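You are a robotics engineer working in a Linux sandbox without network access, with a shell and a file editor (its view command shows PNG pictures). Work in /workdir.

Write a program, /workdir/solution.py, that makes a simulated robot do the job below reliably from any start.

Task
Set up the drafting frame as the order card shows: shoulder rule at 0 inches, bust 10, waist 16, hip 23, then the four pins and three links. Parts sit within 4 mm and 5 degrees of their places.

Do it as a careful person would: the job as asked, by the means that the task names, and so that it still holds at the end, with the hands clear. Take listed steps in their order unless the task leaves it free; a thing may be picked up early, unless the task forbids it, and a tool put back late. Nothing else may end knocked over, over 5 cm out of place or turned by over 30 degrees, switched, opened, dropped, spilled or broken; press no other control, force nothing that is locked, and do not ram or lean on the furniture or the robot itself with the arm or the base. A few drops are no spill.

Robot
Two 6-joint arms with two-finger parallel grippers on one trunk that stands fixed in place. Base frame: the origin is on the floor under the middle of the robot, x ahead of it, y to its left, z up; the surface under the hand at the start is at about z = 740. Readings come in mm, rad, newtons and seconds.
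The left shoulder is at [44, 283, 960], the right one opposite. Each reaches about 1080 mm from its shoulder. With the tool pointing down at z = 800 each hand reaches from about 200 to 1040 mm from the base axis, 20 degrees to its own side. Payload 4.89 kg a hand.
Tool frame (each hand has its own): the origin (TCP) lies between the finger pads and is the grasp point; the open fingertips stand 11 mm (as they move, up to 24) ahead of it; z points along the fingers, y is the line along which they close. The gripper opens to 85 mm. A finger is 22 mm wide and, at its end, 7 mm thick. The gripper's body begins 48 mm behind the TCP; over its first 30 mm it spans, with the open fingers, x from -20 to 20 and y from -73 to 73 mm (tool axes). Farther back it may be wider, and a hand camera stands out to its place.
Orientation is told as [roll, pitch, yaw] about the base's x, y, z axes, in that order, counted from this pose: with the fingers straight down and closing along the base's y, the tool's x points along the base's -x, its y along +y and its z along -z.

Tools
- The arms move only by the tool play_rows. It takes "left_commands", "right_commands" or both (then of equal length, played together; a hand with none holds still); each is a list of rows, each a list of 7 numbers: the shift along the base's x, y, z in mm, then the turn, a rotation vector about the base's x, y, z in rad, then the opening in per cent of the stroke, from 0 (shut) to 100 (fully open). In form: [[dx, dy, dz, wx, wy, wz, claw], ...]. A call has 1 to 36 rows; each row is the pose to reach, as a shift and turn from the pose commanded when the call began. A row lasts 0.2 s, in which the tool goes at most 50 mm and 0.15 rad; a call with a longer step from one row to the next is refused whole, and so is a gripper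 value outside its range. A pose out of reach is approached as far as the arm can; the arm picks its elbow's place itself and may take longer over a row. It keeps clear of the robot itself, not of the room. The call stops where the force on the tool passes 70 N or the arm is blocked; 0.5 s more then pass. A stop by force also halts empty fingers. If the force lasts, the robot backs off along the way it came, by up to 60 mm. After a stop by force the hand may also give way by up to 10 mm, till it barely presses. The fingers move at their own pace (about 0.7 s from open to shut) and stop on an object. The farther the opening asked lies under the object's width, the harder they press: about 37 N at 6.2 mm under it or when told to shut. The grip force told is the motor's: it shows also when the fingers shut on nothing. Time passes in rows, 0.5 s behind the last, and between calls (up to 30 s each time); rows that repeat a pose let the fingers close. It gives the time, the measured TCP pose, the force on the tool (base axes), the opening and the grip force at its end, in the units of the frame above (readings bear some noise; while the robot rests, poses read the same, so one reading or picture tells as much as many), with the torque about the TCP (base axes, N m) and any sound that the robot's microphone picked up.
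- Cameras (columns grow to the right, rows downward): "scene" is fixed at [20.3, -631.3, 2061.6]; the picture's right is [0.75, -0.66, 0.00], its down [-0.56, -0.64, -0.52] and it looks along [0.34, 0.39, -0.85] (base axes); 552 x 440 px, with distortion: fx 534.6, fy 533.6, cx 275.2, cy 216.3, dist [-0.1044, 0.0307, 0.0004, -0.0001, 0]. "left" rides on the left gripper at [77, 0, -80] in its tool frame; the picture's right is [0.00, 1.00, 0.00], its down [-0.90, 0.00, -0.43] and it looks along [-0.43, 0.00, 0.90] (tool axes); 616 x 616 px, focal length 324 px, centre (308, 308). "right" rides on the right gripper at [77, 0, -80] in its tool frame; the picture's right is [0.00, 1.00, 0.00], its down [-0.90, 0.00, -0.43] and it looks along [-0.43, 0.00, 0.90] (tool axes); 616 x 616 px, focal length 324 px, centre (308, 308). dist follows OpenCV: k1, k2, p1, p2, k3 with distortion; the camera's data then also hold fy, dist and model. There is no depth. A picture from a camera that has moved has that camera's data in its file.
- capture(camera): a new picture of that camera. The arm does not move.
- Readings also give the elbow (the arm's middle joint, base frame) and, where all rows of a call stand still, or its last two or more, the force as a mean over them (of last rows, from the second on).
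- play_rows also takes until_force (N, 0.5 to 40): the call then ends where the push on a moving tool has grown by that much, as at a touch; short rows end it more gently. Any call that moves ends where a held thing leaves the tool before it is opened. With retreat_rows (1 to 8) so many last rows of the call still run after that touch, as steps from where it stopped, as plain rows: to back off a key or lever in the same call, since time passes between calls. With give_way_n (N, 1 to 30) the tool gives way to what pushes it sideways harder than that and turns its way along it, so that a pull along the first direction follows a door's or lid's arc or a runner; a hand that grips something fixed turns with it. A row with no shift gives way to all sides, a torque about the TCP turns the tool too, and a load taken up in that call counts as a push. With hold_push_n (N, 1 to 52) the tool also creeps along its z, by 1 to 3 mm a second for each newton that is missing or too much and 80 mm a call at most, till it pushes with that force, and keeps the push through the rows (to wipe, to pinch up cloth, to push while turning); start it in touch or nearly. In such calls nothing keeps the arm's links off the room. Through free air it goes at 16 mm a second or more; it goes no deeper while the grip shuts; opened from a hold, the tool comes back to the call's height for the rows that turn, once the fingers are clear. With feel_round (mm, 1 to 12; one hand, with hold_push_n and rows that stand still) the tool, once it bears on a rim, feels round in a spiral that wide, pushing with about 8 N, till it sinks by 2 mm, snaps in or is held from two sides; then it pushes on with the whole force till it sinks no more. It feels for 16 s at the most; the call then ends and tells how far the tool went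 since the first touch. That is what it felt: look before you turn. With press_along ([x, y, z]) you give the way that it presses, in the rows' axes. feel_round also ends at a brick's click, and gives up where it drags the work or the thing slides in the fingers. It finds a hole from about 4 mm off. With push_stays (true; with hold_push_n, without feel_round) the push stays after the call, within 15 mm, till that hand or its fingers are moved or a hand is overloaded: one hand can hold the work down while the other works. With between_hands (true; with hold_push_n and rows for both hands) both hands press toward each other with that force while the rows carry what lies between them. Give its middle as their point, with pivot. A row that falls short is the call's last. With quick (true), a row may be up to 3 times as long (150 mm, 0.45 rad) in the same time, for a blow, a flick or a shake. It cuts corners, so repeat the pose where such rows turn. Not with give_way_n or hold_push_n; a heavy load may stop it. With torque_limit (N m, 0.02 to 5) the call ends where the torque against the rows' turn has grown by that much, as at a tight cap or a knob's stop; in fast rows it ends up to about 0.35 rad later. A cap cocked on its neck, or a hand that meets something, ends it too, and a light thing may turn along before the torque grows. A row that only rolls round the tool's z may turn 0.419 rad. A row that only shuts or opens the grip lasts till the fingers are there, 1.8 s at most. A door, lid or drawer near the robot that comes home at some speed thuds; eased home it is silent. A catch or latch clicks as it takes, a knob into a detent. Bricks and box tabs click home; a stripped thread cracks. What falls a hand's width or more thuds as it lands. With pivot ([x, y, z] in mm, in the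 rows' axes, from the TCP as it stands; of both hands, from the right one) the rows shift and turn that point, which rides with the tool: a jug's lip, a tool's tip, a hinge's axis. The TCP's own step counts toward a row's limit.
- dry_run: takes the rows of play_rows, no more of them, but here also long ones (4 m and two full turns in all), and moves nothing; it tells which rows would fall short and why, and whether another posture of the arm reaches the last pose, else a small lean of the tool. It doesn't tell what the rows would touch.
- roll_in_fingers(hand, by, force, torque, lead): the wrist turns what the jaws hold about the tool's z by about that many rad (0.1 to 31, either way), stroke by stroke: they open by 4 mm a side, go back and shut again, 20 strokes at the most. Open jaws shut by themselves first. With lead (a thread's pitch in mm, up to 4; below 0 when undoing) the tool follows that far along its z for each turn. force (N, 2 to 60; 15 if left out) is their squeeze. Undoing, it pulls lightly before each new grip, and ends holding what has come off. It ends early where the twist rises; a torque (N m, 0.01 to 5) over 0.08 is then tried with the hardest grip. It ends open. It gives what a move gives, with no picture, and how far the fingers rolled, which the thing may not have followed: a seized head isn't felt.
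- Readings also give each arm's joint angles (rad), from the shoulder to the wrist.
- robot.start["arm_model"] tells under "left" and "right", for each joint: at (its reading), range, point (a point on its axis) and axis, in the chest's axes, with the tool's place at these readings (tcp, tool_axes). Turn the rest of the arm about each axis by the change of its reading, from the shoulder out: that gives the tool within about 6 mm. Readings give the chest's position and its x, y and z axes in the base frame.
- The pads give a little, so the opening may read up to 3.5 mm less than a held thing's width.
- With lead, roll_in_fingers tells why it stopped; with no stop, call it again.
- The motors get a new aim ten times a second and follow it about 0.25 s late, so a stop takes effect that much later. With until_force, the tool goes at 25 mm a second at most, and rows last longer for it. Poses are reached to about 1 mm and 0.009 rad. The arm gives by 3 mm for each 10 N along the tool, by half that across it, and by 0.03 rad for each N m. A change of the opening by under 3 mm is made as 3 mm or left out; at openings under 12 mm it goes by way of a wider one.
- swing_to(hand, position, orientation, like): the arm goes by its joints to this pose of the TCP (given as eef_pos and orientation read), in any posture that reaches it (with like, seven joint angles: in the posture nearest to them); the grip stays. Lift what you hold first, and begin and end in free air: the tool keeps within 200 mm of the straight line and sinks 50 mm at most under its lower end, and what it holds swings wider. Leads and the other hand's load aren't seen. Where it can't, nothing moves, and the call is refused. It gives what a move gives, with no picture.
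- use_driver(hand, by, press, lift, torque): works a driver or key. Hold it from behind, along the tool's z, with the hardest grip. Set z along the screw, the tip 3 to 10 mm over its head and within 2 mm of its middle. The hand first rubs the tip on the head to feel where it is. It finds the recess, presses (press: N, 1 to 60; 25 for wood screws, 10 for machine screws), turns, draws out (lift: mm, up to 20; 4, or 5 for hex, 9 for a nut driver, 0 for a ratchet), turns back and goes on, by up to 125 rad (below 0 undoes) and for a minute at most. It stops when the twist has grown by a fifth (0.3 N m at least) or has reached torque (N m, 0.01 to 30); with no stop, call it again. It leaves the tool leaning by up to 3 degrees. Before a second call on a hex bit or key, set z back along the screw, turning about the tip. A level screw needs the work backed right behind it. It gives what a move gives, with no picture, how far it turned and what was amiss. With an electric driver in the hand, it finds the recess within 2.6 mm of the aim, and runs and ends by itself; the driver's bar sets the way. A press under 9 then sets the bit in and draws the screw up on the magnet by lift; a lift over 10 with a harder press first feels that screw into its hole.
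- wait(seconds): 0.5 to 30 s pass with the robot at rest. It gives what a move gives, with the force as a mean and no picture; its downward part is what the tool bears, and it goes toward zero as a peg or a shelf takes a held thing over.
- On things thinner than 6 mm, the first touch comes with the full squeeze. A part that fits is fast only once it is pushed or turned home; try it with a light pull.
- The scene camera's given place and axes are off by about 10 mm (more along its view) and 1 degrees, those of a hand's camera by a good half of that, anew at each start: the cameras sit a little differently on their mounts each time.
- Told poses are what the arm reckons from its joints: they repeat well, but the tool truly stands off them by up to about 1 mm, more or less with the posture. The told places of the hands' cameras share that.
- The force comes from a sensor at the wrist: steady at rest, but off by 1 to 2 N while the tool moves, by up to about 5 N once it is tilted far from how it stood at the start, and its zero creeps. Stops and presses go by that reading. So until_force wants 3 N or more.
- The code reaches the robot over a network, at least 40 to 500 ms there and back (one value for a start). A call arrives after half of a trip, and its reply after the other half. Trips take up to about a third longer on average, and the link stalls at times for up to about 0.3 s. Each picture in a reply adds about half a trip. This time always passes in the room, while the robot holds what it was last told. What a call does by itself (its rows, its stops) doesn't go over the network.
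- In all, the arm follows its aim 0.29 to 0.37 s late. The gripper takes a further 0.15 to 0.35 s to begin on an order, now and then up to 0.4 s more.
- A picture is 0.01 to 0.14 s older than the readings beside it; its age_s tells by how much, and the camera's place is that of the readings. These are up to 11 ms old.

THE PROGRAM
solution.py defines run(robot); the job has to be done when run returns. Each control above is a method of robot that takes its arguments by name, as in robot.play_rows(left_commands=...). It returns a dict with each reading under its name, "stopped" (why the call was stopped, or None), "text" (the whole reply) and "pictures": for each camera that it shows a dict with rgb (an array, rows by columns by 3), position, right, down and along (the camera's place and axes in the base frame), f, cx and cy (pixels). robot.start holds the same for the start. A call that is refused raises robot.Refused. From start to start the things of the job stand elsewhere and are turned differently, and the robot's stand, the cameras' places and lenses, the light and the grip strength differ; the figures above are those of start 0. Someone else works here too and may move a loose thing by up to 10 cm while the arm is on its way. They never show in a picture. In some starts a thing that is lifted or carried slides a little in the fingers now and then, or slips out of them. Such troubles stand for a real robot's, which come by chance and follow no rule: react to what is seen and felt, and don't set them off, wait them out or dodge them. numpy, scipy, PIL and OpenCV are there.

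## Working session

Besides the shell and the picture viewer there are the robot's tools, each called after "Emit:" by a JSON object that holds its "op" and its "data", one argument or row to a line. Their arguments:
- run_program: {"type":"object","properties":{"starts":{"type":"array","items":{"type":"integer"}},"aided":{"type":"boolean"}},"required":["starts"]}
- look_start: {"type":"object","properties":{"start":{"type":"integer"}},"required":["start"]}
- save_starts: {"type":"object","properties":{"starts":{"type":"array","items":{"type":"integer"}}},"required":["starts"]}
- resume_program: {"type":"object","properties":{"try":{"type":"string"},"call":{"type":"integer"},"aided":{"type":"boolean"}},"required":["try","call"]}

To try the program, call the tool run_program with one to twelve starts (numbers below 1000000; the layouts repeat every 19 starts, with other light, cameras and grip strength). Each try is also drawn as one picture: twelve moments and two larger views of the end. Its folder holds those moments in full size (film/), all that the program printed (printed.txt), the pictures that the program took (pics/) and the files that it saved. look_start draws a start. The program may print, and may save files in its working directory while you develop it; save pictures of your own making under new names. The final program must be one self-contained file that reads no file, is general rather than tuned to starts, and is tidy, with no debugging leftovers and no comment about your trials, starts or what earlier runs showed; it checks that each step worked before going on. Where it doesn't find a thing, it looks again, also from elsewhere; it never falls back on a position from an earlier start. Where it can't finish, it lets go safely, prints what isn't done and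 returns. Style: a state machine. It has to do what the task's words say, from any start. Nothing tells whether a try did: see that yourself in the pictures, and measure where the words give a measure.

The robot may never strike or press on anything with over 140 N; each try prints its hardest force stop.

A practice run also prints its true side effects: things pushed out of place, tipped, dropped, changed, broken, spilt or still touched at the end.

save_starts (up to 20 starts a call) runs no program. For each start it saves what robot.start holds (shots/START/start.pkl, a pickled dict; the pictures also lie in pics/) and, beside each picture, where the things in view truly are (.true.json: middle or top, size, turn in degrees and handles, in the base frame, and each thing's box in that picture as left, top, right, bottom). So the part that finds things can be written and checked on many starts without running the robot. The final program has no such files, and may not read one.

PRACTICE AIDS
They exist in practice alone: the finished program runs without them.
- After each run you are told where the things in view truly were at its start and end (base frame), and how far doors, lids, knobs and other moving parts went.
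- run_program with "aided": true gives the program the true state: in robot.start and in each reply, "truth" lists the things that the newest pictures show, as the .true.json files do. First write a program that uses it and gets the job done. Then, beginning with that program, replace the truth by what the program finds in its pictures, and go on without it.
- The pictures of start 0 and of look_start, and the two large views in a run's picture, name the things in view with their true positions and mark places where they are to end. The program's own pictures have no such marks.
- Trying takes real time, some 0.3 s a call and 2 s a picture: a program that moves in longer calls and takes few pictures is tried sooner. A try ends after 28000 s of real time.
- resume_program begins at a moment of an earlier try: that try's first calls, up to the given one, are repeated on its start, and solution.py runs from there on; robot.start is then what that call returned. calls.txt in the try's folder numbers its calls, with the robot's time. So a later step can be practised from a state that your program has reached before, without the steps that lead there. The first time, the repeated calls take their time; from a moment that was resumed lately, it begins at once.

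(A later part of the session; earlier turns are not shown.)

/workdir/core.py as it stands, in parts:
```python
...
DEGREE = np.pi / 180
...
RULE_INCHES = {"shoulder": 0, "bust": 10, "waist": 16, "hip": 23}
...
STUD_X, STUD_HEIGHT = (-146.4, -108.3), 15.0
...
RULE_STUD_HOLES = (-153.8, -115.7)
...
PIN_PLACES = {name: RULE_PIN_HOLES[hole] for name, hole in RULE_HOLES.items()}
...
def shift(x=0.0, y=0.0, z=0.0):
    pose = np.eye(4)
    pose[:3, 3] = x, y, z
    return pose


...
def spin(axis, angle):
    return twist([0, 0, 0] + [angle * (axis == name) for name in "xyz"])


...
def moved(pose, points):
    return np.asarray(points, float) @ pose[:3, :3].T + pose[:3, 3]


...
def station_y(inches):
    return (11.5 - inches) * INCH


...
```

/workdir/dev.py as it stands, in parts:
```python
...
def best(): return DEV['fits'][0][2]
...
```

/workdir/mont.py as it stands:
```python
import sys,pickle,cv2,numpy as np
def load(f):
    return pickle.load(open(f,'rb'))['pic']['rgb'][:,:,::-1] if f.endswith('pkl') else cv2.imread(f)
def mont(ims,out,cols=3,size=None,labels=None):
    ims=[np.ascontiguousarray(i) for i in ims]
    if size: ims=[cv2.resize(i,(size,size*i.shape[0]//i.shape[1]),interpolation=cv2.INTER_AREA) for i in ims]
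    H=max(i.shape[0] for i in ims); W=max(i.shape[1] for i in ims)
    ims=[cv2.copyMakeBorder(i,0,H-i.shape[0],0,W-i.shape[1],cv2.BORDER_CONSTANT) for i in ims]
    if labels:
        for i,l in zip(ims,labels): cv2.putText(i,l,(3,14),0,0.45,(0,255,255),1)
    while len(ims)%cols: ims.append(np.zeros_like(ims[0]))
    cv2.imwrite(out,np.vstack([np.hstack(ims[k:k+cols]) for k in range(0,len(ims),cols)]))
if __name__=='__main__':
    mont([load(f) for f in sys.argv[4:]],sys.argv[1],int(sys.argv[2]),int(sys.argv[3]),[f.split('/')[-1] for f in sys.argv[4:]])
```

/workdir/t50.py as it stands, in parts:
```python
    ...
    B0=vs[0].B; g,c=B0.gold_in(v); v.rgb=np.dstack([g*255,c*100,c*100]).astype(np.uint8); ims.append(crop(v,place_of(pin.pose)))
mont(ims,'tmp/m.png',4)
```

Emit:
{"op": "run_program", "data": {
  "starts": [227,228,229,230,231,232,233,234,235,236,237,238]
}}

```text
start 227: the program ran to its end; ended at 520 s after 286 calls; force stops 0; side effects: none; picture: runs/029_start227/film.png
truly, at the start (base frame, mm): drafting board middle [718.0, -97.0, 754.0], turned -89.0 degrees; white shoulder rule middle [725.0, 347.0, 757.0], turned -90.0 degrees; width pin middle [532.0, -656.0, 761.0], turned -115.0 degrees; yellow bust rule middle [712.0, 505.0, 755.0], turned -107.0 degrees; width pin middle [624.0, -660.0, 761.0], turned -6.0 degrees; green waist rule middle [725.0, 285.0, 757.0], turned -90.0 degrees; width pin middle [750.0, -717.0, 761.0], turned -47.0 degrees; blue hip rule middle [725.0, 409.0, 757.0], turned -90.0 degrees; width pin middle [823.0, -702.0, 748.0], turned -177.0 degrees; long link middle [706.0, -471.0, 760.0], turned 1.0 degrees; short link middle [707.0, -521.0, 760.0], turned 1.0 degrees; medium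 link middle [708.0, -571.0, 760.0], turned 1.0 degrees; link board middle [708.0, -549.0, 748.0], turned -89.0 degrees; rule board middle [725.0, 378.0, 746.0], turned -90.0 degrees
truly, at the end (base frame, mm): drafting board middle [718.0, -97.0, 754.0], turned -89.0 degrees; white shoulder rule middle [721.0, 194.0, 759.0], turned -89.0 degrees; yellow bust rule middle [724.0, -59.0, 759.0], turned -89.0 degrees; green waist rule middle [727.0, -210.0, 759.0], turned -89.0 degrees; blue hip rule middle [730.0, -388.0, 759.0], turned -89.0 degrees; long link middle [823.0, 69.0, 778.0], turned 103.0 degrees; short link middle [827.0, -133.0, 787.0], turned 72.0 degrees; medium link middle [841.0, -297.0, 778.0], turned -66.0 degrees; link board middle [708.0, -549.0, 748.0], turned -89.0 degrees
The drafting frame is set up.

start 228: the program ran to its end; ended at 468 s after 299 calls; force stops 0; side effects: none; picture: runs/029_start228/film.png
truly, at the start (base frame, mm): drafting board middle [609.0, 44.0, 754.0], turned -91.0 degrees; white shoulder rule middle [613.0, 498.0, 757.0], turned -83.0 degrees; width pin middle [435.0, -492.0, 761.0], turned -38.0 degrees; yellow bust rule middle [599.0, 621.0, 757.0], turned -83.0 degrees; width pin middle [520.0, -547.0, 748.0], turned -179.0 degrees; green waist rule middle [620.0, 437.0, 757.0], turned -83.0 degrees; width pin middle [574.0, -510.0, 761.0], turned 103.0 degrees; blue hip rule middle [606.0, 560.0, 757.0], turned -83.0 degrees; width pin middle [660.0, -471.0, 768.0], turned 90.0 degrees; long link middle [600.0, -325.0, 760.0], turned 0.0 degrees; short link middle [600.0, -375.0, 760.0], turned 0.0 degrees; medium link middle [600.0, -425.0, 760.0], turned 0.0 degrees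; link board middle [600.0, -403.0, 748.0], turned -90.0 degrees; rule board middle [609.0, 529.0, 746.0], turned -83.0 degrees; order card middle [912.0, 65.0, 873.0], turned -90.0 degrees
truly, at the end (base frame, mm): drafting board middle [609.0, 44.0, 754.0], turned -91.0 degrees; white shoulder rule middle [622.0, 335.0, 759.0], turned -92.0 degrees; yellow bust rule middle [617.0, 82.0, 759.0], turned -91.0 degrees; green waist rule middle [613.0, -71.0, 759.0], turned -91.0 degrees; width pin middle [743.0, 80.0, 776.0], turned -143.0 degrees; blue hip rule middle [610.0, -248.0, 759.0], turned -91.0 degrees; width pin middle [698.0, 333.0, 776.0], turned 146.0 degrees; long link middle [721.0, 206.0, 778.0], turned 100.0 degrees; short link middle [716.0, 3.0, 787.0], turned 70.0 degrees; medium link middle [725.0, -162.0, 778.0], turned -68.0 degrees; rule board middle [609.0, 529.0, 746.0], turned -83.0 degrees; link board middle [600.0, -402.0, 748.0], turned -90.0 degrees
short link: it is no longer where it was
The drafting frame is set up.

start 229: the program ran to its end; ended at 535 s after 299 calls; force stops 0; side effects: none; picture: runs/029_start229/film.png
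truly, at the start (base frame, mm): drafting board middle [671.0, 61.0, 754.0], turned -89.0 degrees; white shoulder rule middle [668.0, 502.0, 757.0], turned -90.0 degrees; width pin middle [528.0, -456.0, 768.0], turned 91.0 degrees; yellow bust rule middle [661.0, 661.0, 755.0], turned 74.0 degrees; width pin middle [625.0, -539.0, 748.0], turned 7.0 degrees; green waist rule middle [668.0, 440.0, 757.0], turned -90.0 degrees; width pin middle [802.0, -574.0, 761.0], turned 76.0 degrees; blue hip rule middle [668.0, 564.0, 757.0], turned -90.0 degrees; width pin middle [708.0, -454.0, 768.0], turned 91.0 degrees; long link middle [646.0, -309.0, 760.0], turned 1.0 degrees; short link middle [659.0, -369.0, 760.0], turned 180.0 degrees; medium link middle [648.0, -409.0, 760.0], turned 1.0 degrees; link board middle [647.0, -387.0, 748.0], turned -89.0 degrees
truly, at the end (base frame, mm): drafting board middle [671.0, 61.0, 754.0], turned -89.0 degrees; white shoulder rule middle [674.0, 354.0, 759.0], turned -89.0 degrees; width pin middle [750.0, 355.0, 776.0], turned -179.0 degrees; yellow bust rule middle [678.0, 100.0, 759.0], turned -89.0 degrees; green waist rule middle [681.0, -53.0, 759.0], turned -89.0 degrees; blue hip rule middle [684.0, -231.0, 759.0], turned -89.0 degrees; width pin middle [804.0, 103.0, 776.0], turned 135.0 degrees; long link middle [777.0, 229.0, 778.0], turned -78.0 degrees; short link middle [781.0, 25.0, 787.0], turned -107.0 degrees; medium link middle [796.0, -141.0, 778.0], turned -66.0 degrees; rule board middle [668.0, 533.0, 746.0], turned -90.0 degrees; link board middle [647.0, -387.0, 748.0], turned -89.0 degrees
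The drafting frame is set up.

start 230: the program ran to its end; ended at 507 s after 290 calls; force stops 0; side effects: none; picture: runs/029_start230/film.png
truly, at the start (base frame, mm): drafting board middle [611.0, 59.0, 754.0], turned -87.0 degrees; white shoulder rule middle [618.0, 502.0, 757.0], turned -90.0 degrees; width pin middle [410.0, -461.0, 748.0], turned -91.0 degrees; yellow bust rule middle [618.0, 626.0, 757.0], turned -90.0 degrees; width pin middle [554.0, -510.0, 761.0], turned -4.0 degrees; green waist rule middle [618.0, 440.0, 757.0], turned -90.0 degrees; width pin middle [624.0, -511.0, 761.0], turned -105.0 degrees; blue hip rule middle [618.0, 564.0, 757.0], turned -90.0 degrees; width pin middle [666.0, -465.0, 768.0], turned 91.0 degrees; long link middle [603.0, -320.0, 760.0], turned 1.0 degrees; short link middle [604.0, -370.0, 760.0], turned 1.0 degrees; medium link middle [605.0, -420.0, 760.0], turned 1.0 degrees; rule board middle [618.0, 533.0, 746.0], turned -90.0 degrees; link board middle [605.0, -398.0, 748.0], turned -89.0 degrees
truly, at the end (base frame, mm): drafting board middle [611.0, 59.0, 754.0], turned -87.0 degrees; white shoulder rule middle [605.0, 351.0, 759.0], turned -88.0 degrees; yellow bust rule middle [616.0, 97.0, 759.0], turned -87.0 degrees; green waist rule middle [623.0, -55.0, 759.0], turned -88.0 degrees; width pin middle [742.0, 104.0, 776.0], turned 19.0 degrees; blue hip rule middle [631.0, -233.0, 759.0], turned -88.0 degrees; width pin middle [680.0, 354.0, 776.0], turned 152.0 degrees; long link middle [711.0, 228.0, 778.0], turned -76.0 degrees; short link middle [720.0, 26.0, 787.0], turned 74.0 degrees; medium link middle [740.0, -139.0, 778.0], turned -64.0 degrees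; rule board middle [618.0, 533.0, 746.0], turned -90.0 degrees; link board middle [605.0, -398.0, 748.0], turned -89.0 degrees
The drafting frame is set up.

start 231: the program ran to its end; ended at 546 s after 315 calls; force stops 0; side effects: none; picture: runs/029_start231/film.png
truly, at the start (base frame, mm): drafting board middle [707.0, 0.0, 754.0], turned -89.0 degrees; white shoulder rule middle [724.0, 451.0, 757.0], turned -89.0 degrees; width pin middle [577.0, -591.0, 748.0], turned 1.0 degrees; yellow bust rule middle [698.0, 597.0, 757.0], turned 84.0 degrees; width pin middle [640.0, -521.0, 768.0], turned 90.0 degrees; green waist rule middle [725.0, 389.0, 757.0], turned -89.0 degrees; width pin middle [732.0, -591.0, 761.0], turned 12.0 degrees; blue hip rule middle [722.0, 513.0, 757.0], turned -89.0 degrees; width pin middle [814.0, -588.0, 748.0], turned -179.0 degrees; long link middle [700.0, -375.0, 760.0], turned 0.0 degrees; short link middle [700.0, -425.0, 760.0], turned 0.0 degrees; medium link middle [700.0, -475.0, 760.0], turned 0.0 degrees; link board middle [700.0, -453.0, 748.0], turned -90.0 degrees
truly, at the end (base frame, mm): drafting board middle [707.0, 0.0, 754.0], turned -89.0 degrees; white shoulder rule middle [709.0, 292.0, 759.0], turned -89.0 degrees; yellow bust rule middle [714.0, 38.0, 759.0], turned -89.0 degrees; width pin middle [783.0, 293.0, 776.0], turned 164.0 degrees; green waist rule middle [717.0, -115.0, 759.0], turned -89.0 degrees; width pin middle [839.0, 39.0, 776.0], turned 59.0 degrees; blue hip rule middle [720.0, -292.0, 759.0], turned -89.0 degrees; long link middle [811.0, 166.0, 778.0], turned 102.0 degrees; short link middle [815.0, -37.0, 787.0], turned 72.0 degrees;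 medium link middle [831.0, -201.0, 778.0], turned -66.0 degrees
The drafting frame is set up.

start 232: the program ran to its end; ended at 664 s after 330 calls; force stops 0; side effects: none; picture: runs/029_start232/film.png
truly, at the start (base frame, mm): drafting board middle [672.0, -38.0, 754.0], turned -89.0 degrees; white shoulder rule middle [681.0, 400.0, 757.0], turned -89.0 degrees; width pin middle [503.0, -557.0, 768.0], turned 88.0 degrees; yellow bust rule middle [678.0, 524.0, 757.0], turned -89.0 degrees; width pin middle [517.0, -605.0, 761.0], turned -145.0 degrees; green waist rule middle [682.0, 338.0, 757.0], turned -89.0 degrees; width pin middle [604.0, -611.0, 761.0], turned 89.0 degrees; blue hip rule middle [680.0, 462.0, 757.0], turned -89.0 degrees; width pin middle [813.0, -605.0, 761.0], turned -154.0 degrees; long link middle [629.0, -416.0, 760.0], turned -2.0 degrees; short link middle [627.0, -466.0, 760.0], turned -2.0 degrees; medium link middle [625.0, -516.0, 760.0], turned -2.0 degrees; link board middle [626.0, -494.0, 748.0], turned -92.0 degrees; rule board middle [680.0, 431.0, 746.0], turned -89.0 degrees; order card middle [1010.0, -3.0, 873.0], turned -89.0 degrees
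truly, at the end (base frame, mm): drafting board middle [672.0, -38.0, 754.0], turned -89.0 degrees; white shoulder rule middle [677.0, 253.0, 759.0], turned -90.0 degrees; width pin middle [834.0, -328.0, 776.0], turned -80.0 degrees; yellow bust rule middle [679.0, 0.0, 759.0], turned -89.0 degrees; width pin middle [756.0, -152.0, 776.0], turned -40.0 degrees; green waist rule middle [681.0, -153.0, 759.0], turned -89.0 degrees; width pin middle [805.0, 2.0, 776.0], turned -166.0 degrees; blue hip rule middle [683.0, -330.0, 759.0], turned -89.0 degrees; long link middle [779.0, 128.0, 778.0], turned 102.0 degrees; short link middle [781.0, -75.0, 787.0], turned 72.0 degrees; medium link middle [795.0, -240.0, 778.0], turned -66.0 degrees; link board middle [626.0, -494.0, 748.0], turned -92.0 degrees; rule board middle [680.0, 431.0, 746.0], turned -89.0 degrees
shoulder rule: it is no longer where it was
shoulder pin: stopped in row 20 (right hand): the held thing left the tool; the commanded pose is now the measured one
The drafting frame is set up.

start 233: the program ran to its end; ended at 507 s after 302 calls; force stops 0; side effects: none; picture: runs/029_start233/film.png
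truly, at the start (base frame, mm): drafting board middle [713.0, -39.0, 754.0], turned -90.0 degrees; white shoulder rule middle [718.0, 402.0, 757.0], turned -90.0 degrees; width pin middle [588.0, -562.0, 768.0], turned 91.0 degrees; yellow bust rule middle [718.0, 526.0, 757.0], turned -90.0 degrees; width pin middle [666.0, -610.0, 761.0], turned 7.0 degrees; green waist rule middle [718.0, 340.0, 757.0], turned -90.0 degrees; width pin middle [722.0, -608.0, 761.0], turned 31.0 degrees; blue hip rule middle [718.0, 464.0, 757.0], turned -90.0 degrees; width pin middle [800.0, -611.0, 761.0], turned -75.0 degrees; long link middle [705.0, -414.0, 760.0], turned 1.0 degrees; short link middle [706.0, -464.0, 760.0], turned 1.0 degrees; medium link middle [707.0, -514.0, 760.0], turned 1.0 degrees; link board middle [707.0, -492.0, 748.0], turned -89.0 degrees; rule board middle [718.0, 433.0, 746.0], turned -90.0 degrees
truly, at the end (base frame, mm): drafting board middle [713.0, -39.0, 754.0], turned -90.0 degrees; white shoulder rule middle [718.0, 252.0, 759.0], turned -90.0 degrees; yellow bust rule middle [720.0, -1.0, 759.0], turned -90.0 degrees; green waist rule middle [721.0, -154.0, 759.0], turned -90.0 degrees; blue hip rule middle [723.0, -331.0, 759.0], turned -90.0 degrees; long link middle [820.0, 125.0, 778.0], turned 102.0 degrees; short link middle [822.0, -76.0, 787.0], turned -108.0 degrees; medium link middle [835.0, -242.0, 778.0], turned -66.0 degrees; link board middle [707.0, -492.0, 748.0], turned -89.0 degrees
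shoulder rule: it is no longer where it was
short link: stopped in row 10 (right hand): the held thing left the tool; the commanded pose is now the measured one
The drafting frame is set up.

start 234: the program ran to its end; ended at 537 s after 330 calls; force stops 0; side effects: none; picture: runs/029_start234/film.png
truly, at the start (base frame, mm): drafting board middle [708.0, -107.0, 754.0], turned -89.0 degrees; white shoulder rule middle [716.0, 346.0, 757.0], turned -92.0 degrees; width pin middle [580.0, -621.0, 768.0], turned 90.0 degrees; yellow bust rule middle [720.0, 470.0, 757.0], turned -92.0 degrees; width pin middle [640.0, -621.0, 768.0], turned 90.0 degrees; green waist rule middle [714.0, 284.0, 757.0], turned -92.0 degrees; width pin middle [724.0, -660.0, 761.0], turned -40.0 degrees; blue hip rule middle [718.0, 408.0, 757.0], turned -92.0 degrees; width pin middle [760.0, -621.0, 768.0], turned 90.0 degrees; long link middle [700.0, -475.0, 760.0], turned 0.0 degrees; short link middle [659.0, -526.0, 760.0], turned 179.0 degrees; medium link middle [700.0, -575.0, 760.0], turned 0.0 degrees; link board middle [700.0, -553.0, 748.0], turned -90.0 degrees; rule board middle [717.0, 377.0, 746.0], turned -92.0 degrees
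truly, at the end (base frame, mm): drafting board middle [708.0, -107.0, 754.0], turned -89.0 degrees; white shoulder rule middle [713.0, 185.0, 759.0], turned -89.0 degrees; yellow bust rule middle [715.0, -68.0, 759.0], turned -89.0 degrees; green waist rule middle [717.0, -221.0, 759.0], turned -90.0 degrees; blue hip rule middle [718.0, -399.0, 759.0], turned -89.0 degrees; long link middle [814.0, 58.0, 778.0], turned 102.0 degrees; short link middle [816.0, -143.0, 787.0], turned -107.0 degrees; medium link middle [831.0, -308.0, 778.0], turned -66.0 degrees; link board middle [700.0, -553.0, 748.0], turned -90.0 degrees
waist rule: it is no longer where it was
hip pin: stopped in row 13 (right hand): the held thing left the tool; the commanded pose is now the measured one
The drafting frame is set up.

start 235: the program ran to its end; ended at 471 s after 280 calls; force stops 0; side effects: none; picture: runs/029_start235/film.png
truly, at the start (base frame, mm): drafting board middle [652.0, 53.0, 754.0], turned -89.0 degrees; white shoulder rule middle [668.0, 502.0, 757.0], turned -90.0 degrees; width pin middle [556.0, -547.0, 748.0], turned 180.0 degrees; yellow bust rule middle [668.0, 626.0, 757.0], turned -90.0 degrees; width pin middle [593.0, -511.0, 761.0], turned 135.0 degrees; green waist rule middle [713.0, 422.0, 757.0], turned -89.0 degrees; width pin middle [650.0, -471.0, 768.0], turned 90.0 degrees; blue hip rule middle [668.0, 564.0, 757.0], turned -90.0 degrees; width pin middle [695.0, -508.0, 761.0], turned 21.0 degrees; long link middle [650.0, -325.0, 760.0], turned 0.0 degrees; short link middle [650.0, -375.0, 760.0], turned 0.0 degrees; medium link middle [650.0, -425.0, 760.0], turned 0.0 degrees; link board middle [650.0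, -403.0, 748.0], turned -90.0 degrees
truly, at the end (base frame, mm): drafting board middle [652.0, 53.0, 754.0], turned -89.0 degrees; white shoulder rule middle [654.0, 346.0, 759.0], turned -89.0 degrees; yellow bust rule middle [659.0, 92.0, 759.0], turned -89.0 degrees; width pin middle [784.0, 95.0, 776.0], turned -104.0 degrees; green waist rule middle [661.0, -61.0, 759.0], turned -89.0 degrees; width pin middle [729.0, 347.0, 776.0], turned 150.0 degrees; blue hip rule middle [664.0, -239.0, 759.0], turned -89.0 degrees; long link middle [756.0, 222.0, 778.0], turned -78.0 degrees; short link middle [761.0, 17.0, 787.0], turned 73.0 degrees; medium link middle [776.0, -148.0, 778.0], turned -66.0 degrees; rule board middle [668.0, 533.0, 746.0], turned -90.0 degrees; link board middle [650.0, -403.0, 748.0], turned -90.0 degrees
The drafting frame is set up.

start 236: the program ran to its end; ended at 541 s after 295 calls; force stops 0; side effects: none; picture: runs/029_start236/film.png
truly, at the start (base frame, mm): drafting board middle [663.0, -50.0, 754.0], turned -87.0 degrees; white shoulder rule middle [668.0, 402.0, 757.0], turned -90.0 degrees; width pin middle [501.0, -653.0, 748.0], turned 0.0 degrees; yellow bust rule middle [668.0, 526.0, 757.0], turned -90.0 degrees; width pin middle [644.0, -610.0, 761.0], turned -147.0 degrees; green waist rule middle [668.0, 340.0, 757.0], turned -90.0 degrees; width pin middle [650.0, -571.0, 768.0], turned 90.0 degrees; blue hip rule middle [668.0, 464.0, 757.0], turned -90.0 degrees; width pin middle [710.0, -571.0, 768.0], turned 90.0 degrees; long link middle [650.0, -425.0, 760.0], turned 0.0 degrees; short link middle [650.0, -475.0, 760.0], turned 0.0 degrees; medium link middle [650.0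, -525.0, 760.0], turned 0.0 degrees; link board middle [650.0, -503.0, 748.0], turned -90.0 degrees; order card middle [984.0, -19.0, 873.0], turned -92.0 degrees; rule board middle [668.0, 433.0, 746.0], turned -90.0 degrees
truly, at the end (base frame, mm): drafting board middle [663.0, -50.0, 754.0], turned -87.0 degrees; white shoulder rule middle [657.0, 241.0, 759.0], turned -88.0 degrees; yellow bust rule middle [669.0, -12.0, 759.0], turned -87.0 degrees; green waist rule middle [676.0, -164.0, 759.0], turned -88.0 degrees; blue hip rule middle [684.0, -341.0, 759.0], turned -87.0 degrees; long link middle [763.0, 119.0, 778.0], turned 104.0 degrees; short link middle [773.0, -83.0, 787.0], turned 74.0 degrees; medium link middle [794.0, -247.0, 778.0], turned -64.0 degrees; link board middle [650.0, -503.0, 748.0], turned -90.0 degrees; rule board middle [668.0, 433.0, 746.0], turned -90.0 degrees
long link: it is no longer where it was
The drafting frame is set up.

start 237: the program ran to its end; ended at 581 s after 312 calls; force stops 0; side effects: none; picture: runs/029_start237/film.png
truly, at the start (base frame, mm): drafting board middle [766.0, 13.0, 754.0], turned -90.0 degrees; white shoulder rule middle [768.0, 452.0, 757.0], turned -90.0 degrees; width pin middle [630.0, -521.0, 768.0], turned 90.0 degrees; yellow bust rule middle [768.0, 576.0, 757.0], turned -90.0 degrees; width pin middle [690.0, -521.0, 768.0], turned 90.0 degrees; green waist rule middle [768.0, 390.0, 757.0], turned -90.0 degrees; width pin middle [761.0, -561.0, 761.0], turned -142.0 degrees; blue hip rule middle [768.0, 514.0, 757.0], turned -90.0 degrees; width pin middle [899.0, -561.0, 761.0], turned 7.0 degrees; long link middle [777.0, -369.0, 760.0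], turned -7.0 degrees; short link middle [750.0, -425.0, 760.0], turned 0.0 degrees; medium link middle [750.0, -475.0, 760.0], turned 0.0 degrees; link board middle [750.0, -453.0, 748.0], turned -90.0 degrees; rule board middle [768.0, 483.0, 746.0], turned -90.0 degrees
truly, at the end (base frame, mm): drafting board middle [766.0, 13.0, 754.0], turned -90.0 degrees; white shoulder rule middle [775.0, 304.0, 759.0], turned -91.0 degrees; width pin middle [899.0, 49.0, 776.0], turned 133.0 degrees; yellow bust rule middle [774.0, 50.0, 759.0], turned -90.0 degrees; width pin middle [849.0, 303.0, 776.0], turned 149.0 degrees; green waist rule middle [773.0, -102.0, 759.0], turned -90.0 degrees; width pin middle [848.0, -102.0, 776.0], turned -37.0 degrees; blue hip rule middle [772.0, -279.0, 759.0], turned -90.0 degrees; long link middle [875.0, 175.0, 778.0], turned 101.0 degrees; short link middle [874.0, -26.0, 787.0], turned -109.0 degrees; medium link middle [885.0, -191.0, 778.0], turned -67.0 degrees
The drafting frame is set up.

start 238: the program ran to its end; ended at 703 s after 411 calls; force stops 0; side effects: none; picture: runs/029_start238/film.png
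truly, at the start (base frame, mm): drafting board middle [670.0, 17.0, 754.0], turned -90.0 degrees; white shoulder rule middle [668.0, 452.0, 757.0], turned -90.0 degrees; width pin middle [463.0, -495.0, 748.0], turned 84.0 degrees; yellow bust rule middle [668.0, 576.0, 757.0], turned -90.0 degrees; width pin middle [621.0, -595.0, 748.0], turned -179.0 degrees; green waist rule middle [668.0, 390.0, 757.0], turned -90.0 degrees; width pin middle [680.0, -515.0, 768.0], turned 87.0 degrees; blue hip rule middle [668.0, 514.0, 757.0], turned -90.0 degrees; width pin middle [740.0, -517.0, 768.0], turned 87.0 degrees; long link middle [687.0, -369.0, 760.0], turned -3.0 degrees; short link middle [684.0, -419.0, 760.0], turned -3.0 degrees; medium link middle [682.0, -469.0, 760.0], turned -3.0 degrees; link board middle [683.0, -447.0, 748.0], turned -93.0 degrees; rule board middle [668.0, 483.0, 746.0], turned -90.0 degrees
truly, at the end (base frame, mm): drafting board middle [670.0, 17.0, 754.0], turned -90.0 degrees; white shoulder rule middle [678.0, 308.0, 759.0], turned -90.0 degrees; yellow bust rule middle [677.0, 55.0, 759.0], turned -90.0 degrees; green waist rule middle [677.0, -97.0, 759.0], turned -90.0 degrees; width pin middle [803.0, 56.0, 776.0], turned 132.0 degrees; blue hip rule middle [677.0, -275.0, 759.0], turned -90.0 degrees; width pin middle [753.0, 308.0, 776.0], turned 149.0 degrees; long link middle [777.0, 181.0, 778.0], turned 101.0 degrees; short link middle [778.0, -21.0, 787.0], turned 72.0 degrees; medium link middle [790.0, -186.0, 778.0], turned -67.0 degrees; rule board middle [668.0, 483.0, 746.0], turned -90.0 degrees; link board middle [683.0, -447.0, 748.0], turned -93.0 degrees
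hip rule: stopped in row 8 (left hand): the held thing left the tool; the commanded pose is now the measured one
hip rule: stopped in row 1 (left hand): the held thing left the tool; the commanded pose is now the measured one
waist pin: stopped in row 5 (right hand): the held thing left the tool; the commanded pose is now the measured one
hip pin: it is no longer where it was
short link: stopped in row 7 (right hand): the held thing left the tool; the commanded pose is now the measured one
The drafting frame is set up.
```

```bash
cd /workdir; cat > tmp/ends.txt <<'E'
227 718 -97 -89 | 721 194 724 -59 727 -210 730 -388 | 823 69 827 -133 841 -297
228 609 44 -91 | 622 335 617 82 613 -71 610 -248 | 721 206 716 3 725 -162
229 671 61 -89 | 674 354 678 100 681 -53 684 -231 | 777 229 781 25 796 -141
230 611 59 -87 | 605 351 616 97 623 -55 631 -233 | 711 228 720 26 740 -139
231 707 0 -89 | 709 292 714 38 717 -115 720 -292 | 811 166 815 -37 831 -201
232 672 -38 -89 | 677 253 679 0 681 -153 683 -330 | 779 128 781 -75 795 -240
233 713 -39 -90 | 718 252 720 -1 721 -154 723 -331 | 820 125 822 -76 835 -242
234 708 -107 -89 | 713 185 715 -68 717 -221 718 -399 | 814 58 816 -143 831 -308
235 652 53 -89 | 654 346 659 92 661 -61 664 -239 | 756 222 761 17 776 -148
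236 663 -50 -87 | 657 241 669 -12 676 -164 684 -341 | 763 119 773 -83 794 -247
237 766 13 -90 | 775 304 774 50 773 -102 772 -279 | 875 175 874 -26 885 -191
238 670 17 -90 | 678 308 677 55 677 -97 677 -275 | 777 181 778 -21 790 -186
E
cat > t54.py <<'E'
from core import *
import sys
np.set_printoptions(precision=1,suppress=True,linewidth=200)
rx=STUD_X[0]-RULE_STUD_HOLES[0]
R=np.array([(rx,station_y(i)) for i in RULE_INCHES.values()]); P={n:np.array([rx+PIN_PLACES[n],station_y(i)]) for n,i in RULE_INCHES.items()}
W=np.vstack([R,(P['shoulder']+P['bust'])/2,(P['bust']+P['waist'])/2,(P['waist']+P['hip'])/2])
for l in open(sys.argv[1]):
    a=np.array(l.replace('|','').split(),float); q=a[4:].reshape(-1,2)-a[1:3]
    e=min((np.linalg.norm(q@spin('z',t*DEGREE)[:2,:2]-W,axis=1) for t in a[3]+90+np.linspace(-.5,.5,11)),key=lambda e:(e**2).sum())
    print(int(a[0]),e)
E
python3 t54.py tmp/ends.txt; python3 - <<'E'
import cv2,glob,numpy as np
im=cv2.imread('runs/029_start238/film.png'); print(im.shape)
E
```

```text
227 [1.2 0.8 1.2 0.9 0.8 0.9 1.4]
228 [1.3 0.3 1.  0.3 0.9 0.6 0.4]
229 [1.1 0.8 0.6 0.5 1.7 1.8 1.5]
230 [0.7 0.8 0.4 0.5 0.7 0.4 0.2]
231 [0.4 0.3 1.  0.5 1.2 0.8 0.2]
232 [1.3 0.2 0.9 0.5 1.2 1.  0.6]
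233 [1.2 0.2 0.8 0.6 1.9 1.2 0.7]
234 [0.7 0.8 0.5 0.5 1.2 1.  1.1]
235 [0.8 0.8 0.6 1.  1.9 0.7 0.2]
236 [1.2 0.6 0.3 0.5 1.  0.7 1.3]
237 [1.1 1.1 0.8 0.7 2.4 0.7 0.1]
238 [1.1 0.5 0.4 0.2 1.3 0.5 0.4]
(1000, 1280, 3)
```

View /workdir/runs/029_start238/film.png

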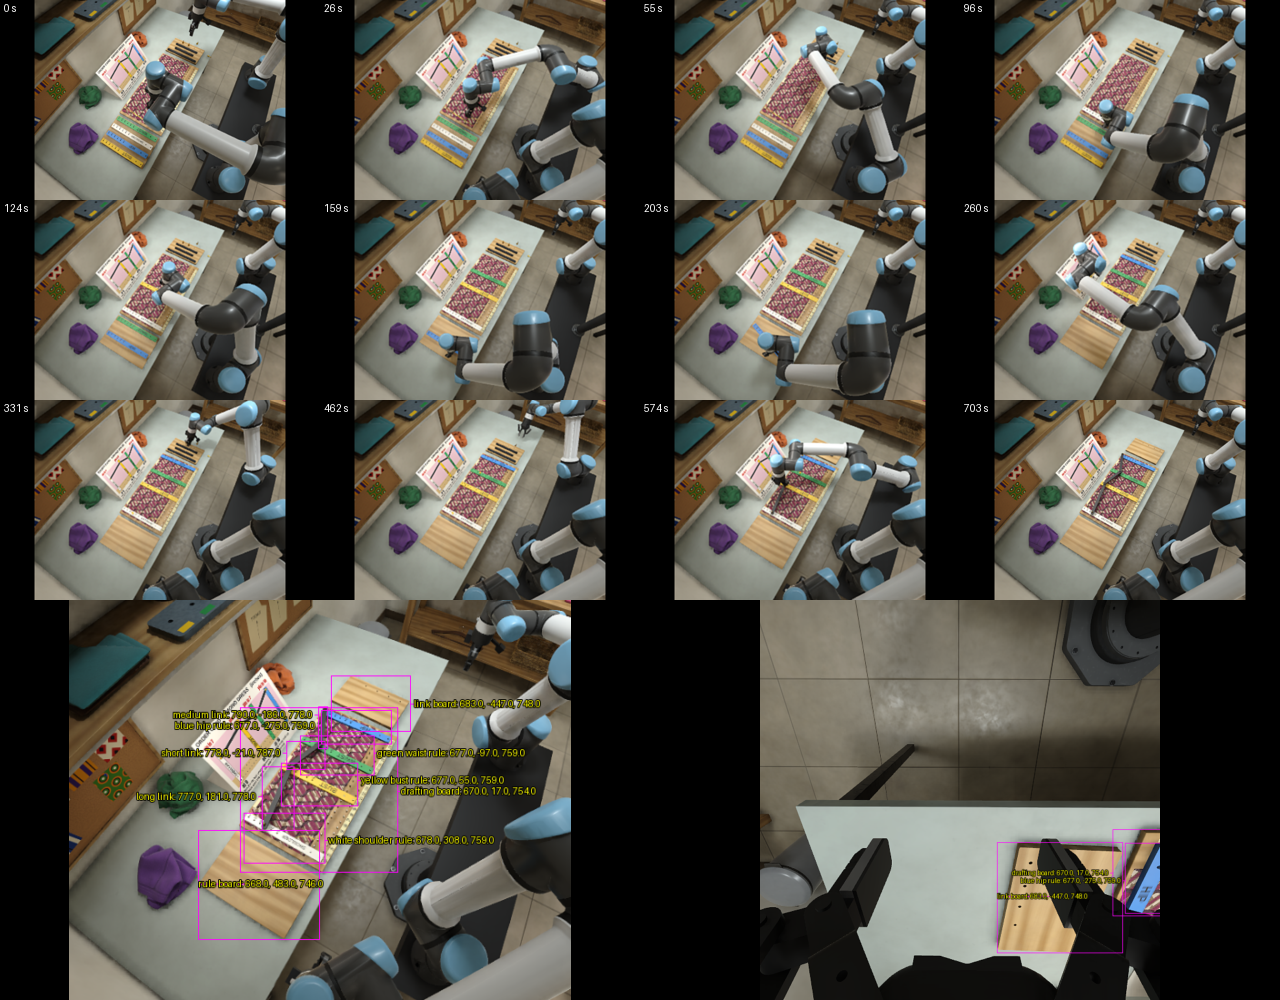

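```bash
cd /workdir; cat > lastpics.py <<'E'
# lastpics.py RUN : for each try, the four pins as the last pictures show them
import sys,glob,json,cv2,numpy as np
from mont import mont
from core import *
ends={int(l.split()[0]):np.array(l.replace('|','').split(),float) for l in open('tmp/ends.txt')}
ims=[]
for run in sorted(glob.glob('runs/%s_*'%sys.argv[1])):
    s=int(run.split('start')[1]); a=ends[s]; B=shift(a[1],a[2],754)@spin('z',(a[3]+90)*DEGREE)
    fs=sorted(glob.glob(run+'/pics/*.json'),key=lambda f:int(f.split('/')[-1].split('_')[0])); fs=[f for f in fs if 'true' not in f and 'scene' not in f][-6:]
    for n,i in RULE_INCHES.items():
        p=moved(B,(STUD_X[0]-RULE_STUD_HOLES[0]+PIN_PLACES[n],station_y(i),26)); best=None
        for f in fs:
            j=json.load(open(f)); j=j.get('camera',j) if isinstance(j.get('camera'),dict) else j
            d=p-j['position']; z=d@j['along']; u=j['cx']+j['f']*(d@j['right'])/z; v=j['cy']+j['f']*(d@j['down'])/z
            if z>0 and 40<u<576 and 40<v<370 and (best is None or z<best[0]): best=(z,u,v,f,j['f'])
        S=160
        if best is None: ims.append(np.zeros((S,S,3),np.uint8)); continue
        z,u,v,f,F=best; k=S/(2*38*F/z)
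        im=cv2.warpAffine(cv2.imread(f[:-5]+'.png'),np.array([[k,0,S/2-k*u],[0,k,S/2-k*v]]),(S,S),flags=cv2.INTER_CUBIC)
        cv2.putText(im,'%d %s'%(s,n),(3,12),0,.42,(0,255,255),1); ims.append(im)
mont(ims,'tmp/m.png',8)
E
ls runs/029_start238/pics | tail -4; cat runs/029_start238/pics/$(ls runs/029_start238/pics | grep json | tail -1) | head -c 600; python3 lastpics.py 029
```

```text
453_left.json
453_left.png
455_left.json
455_left.png
{"position": [769.9, 138.7, 1021.5], "right": [0.004, 0.9989, -0.0487], "down": [0.9217, 0.0153, 0.3876], "along": [0.3879, -0.0464, -0.9205], "f": 323.8, "cx": 308.0, "cy": 308.0, "age_s": 0.036}
```

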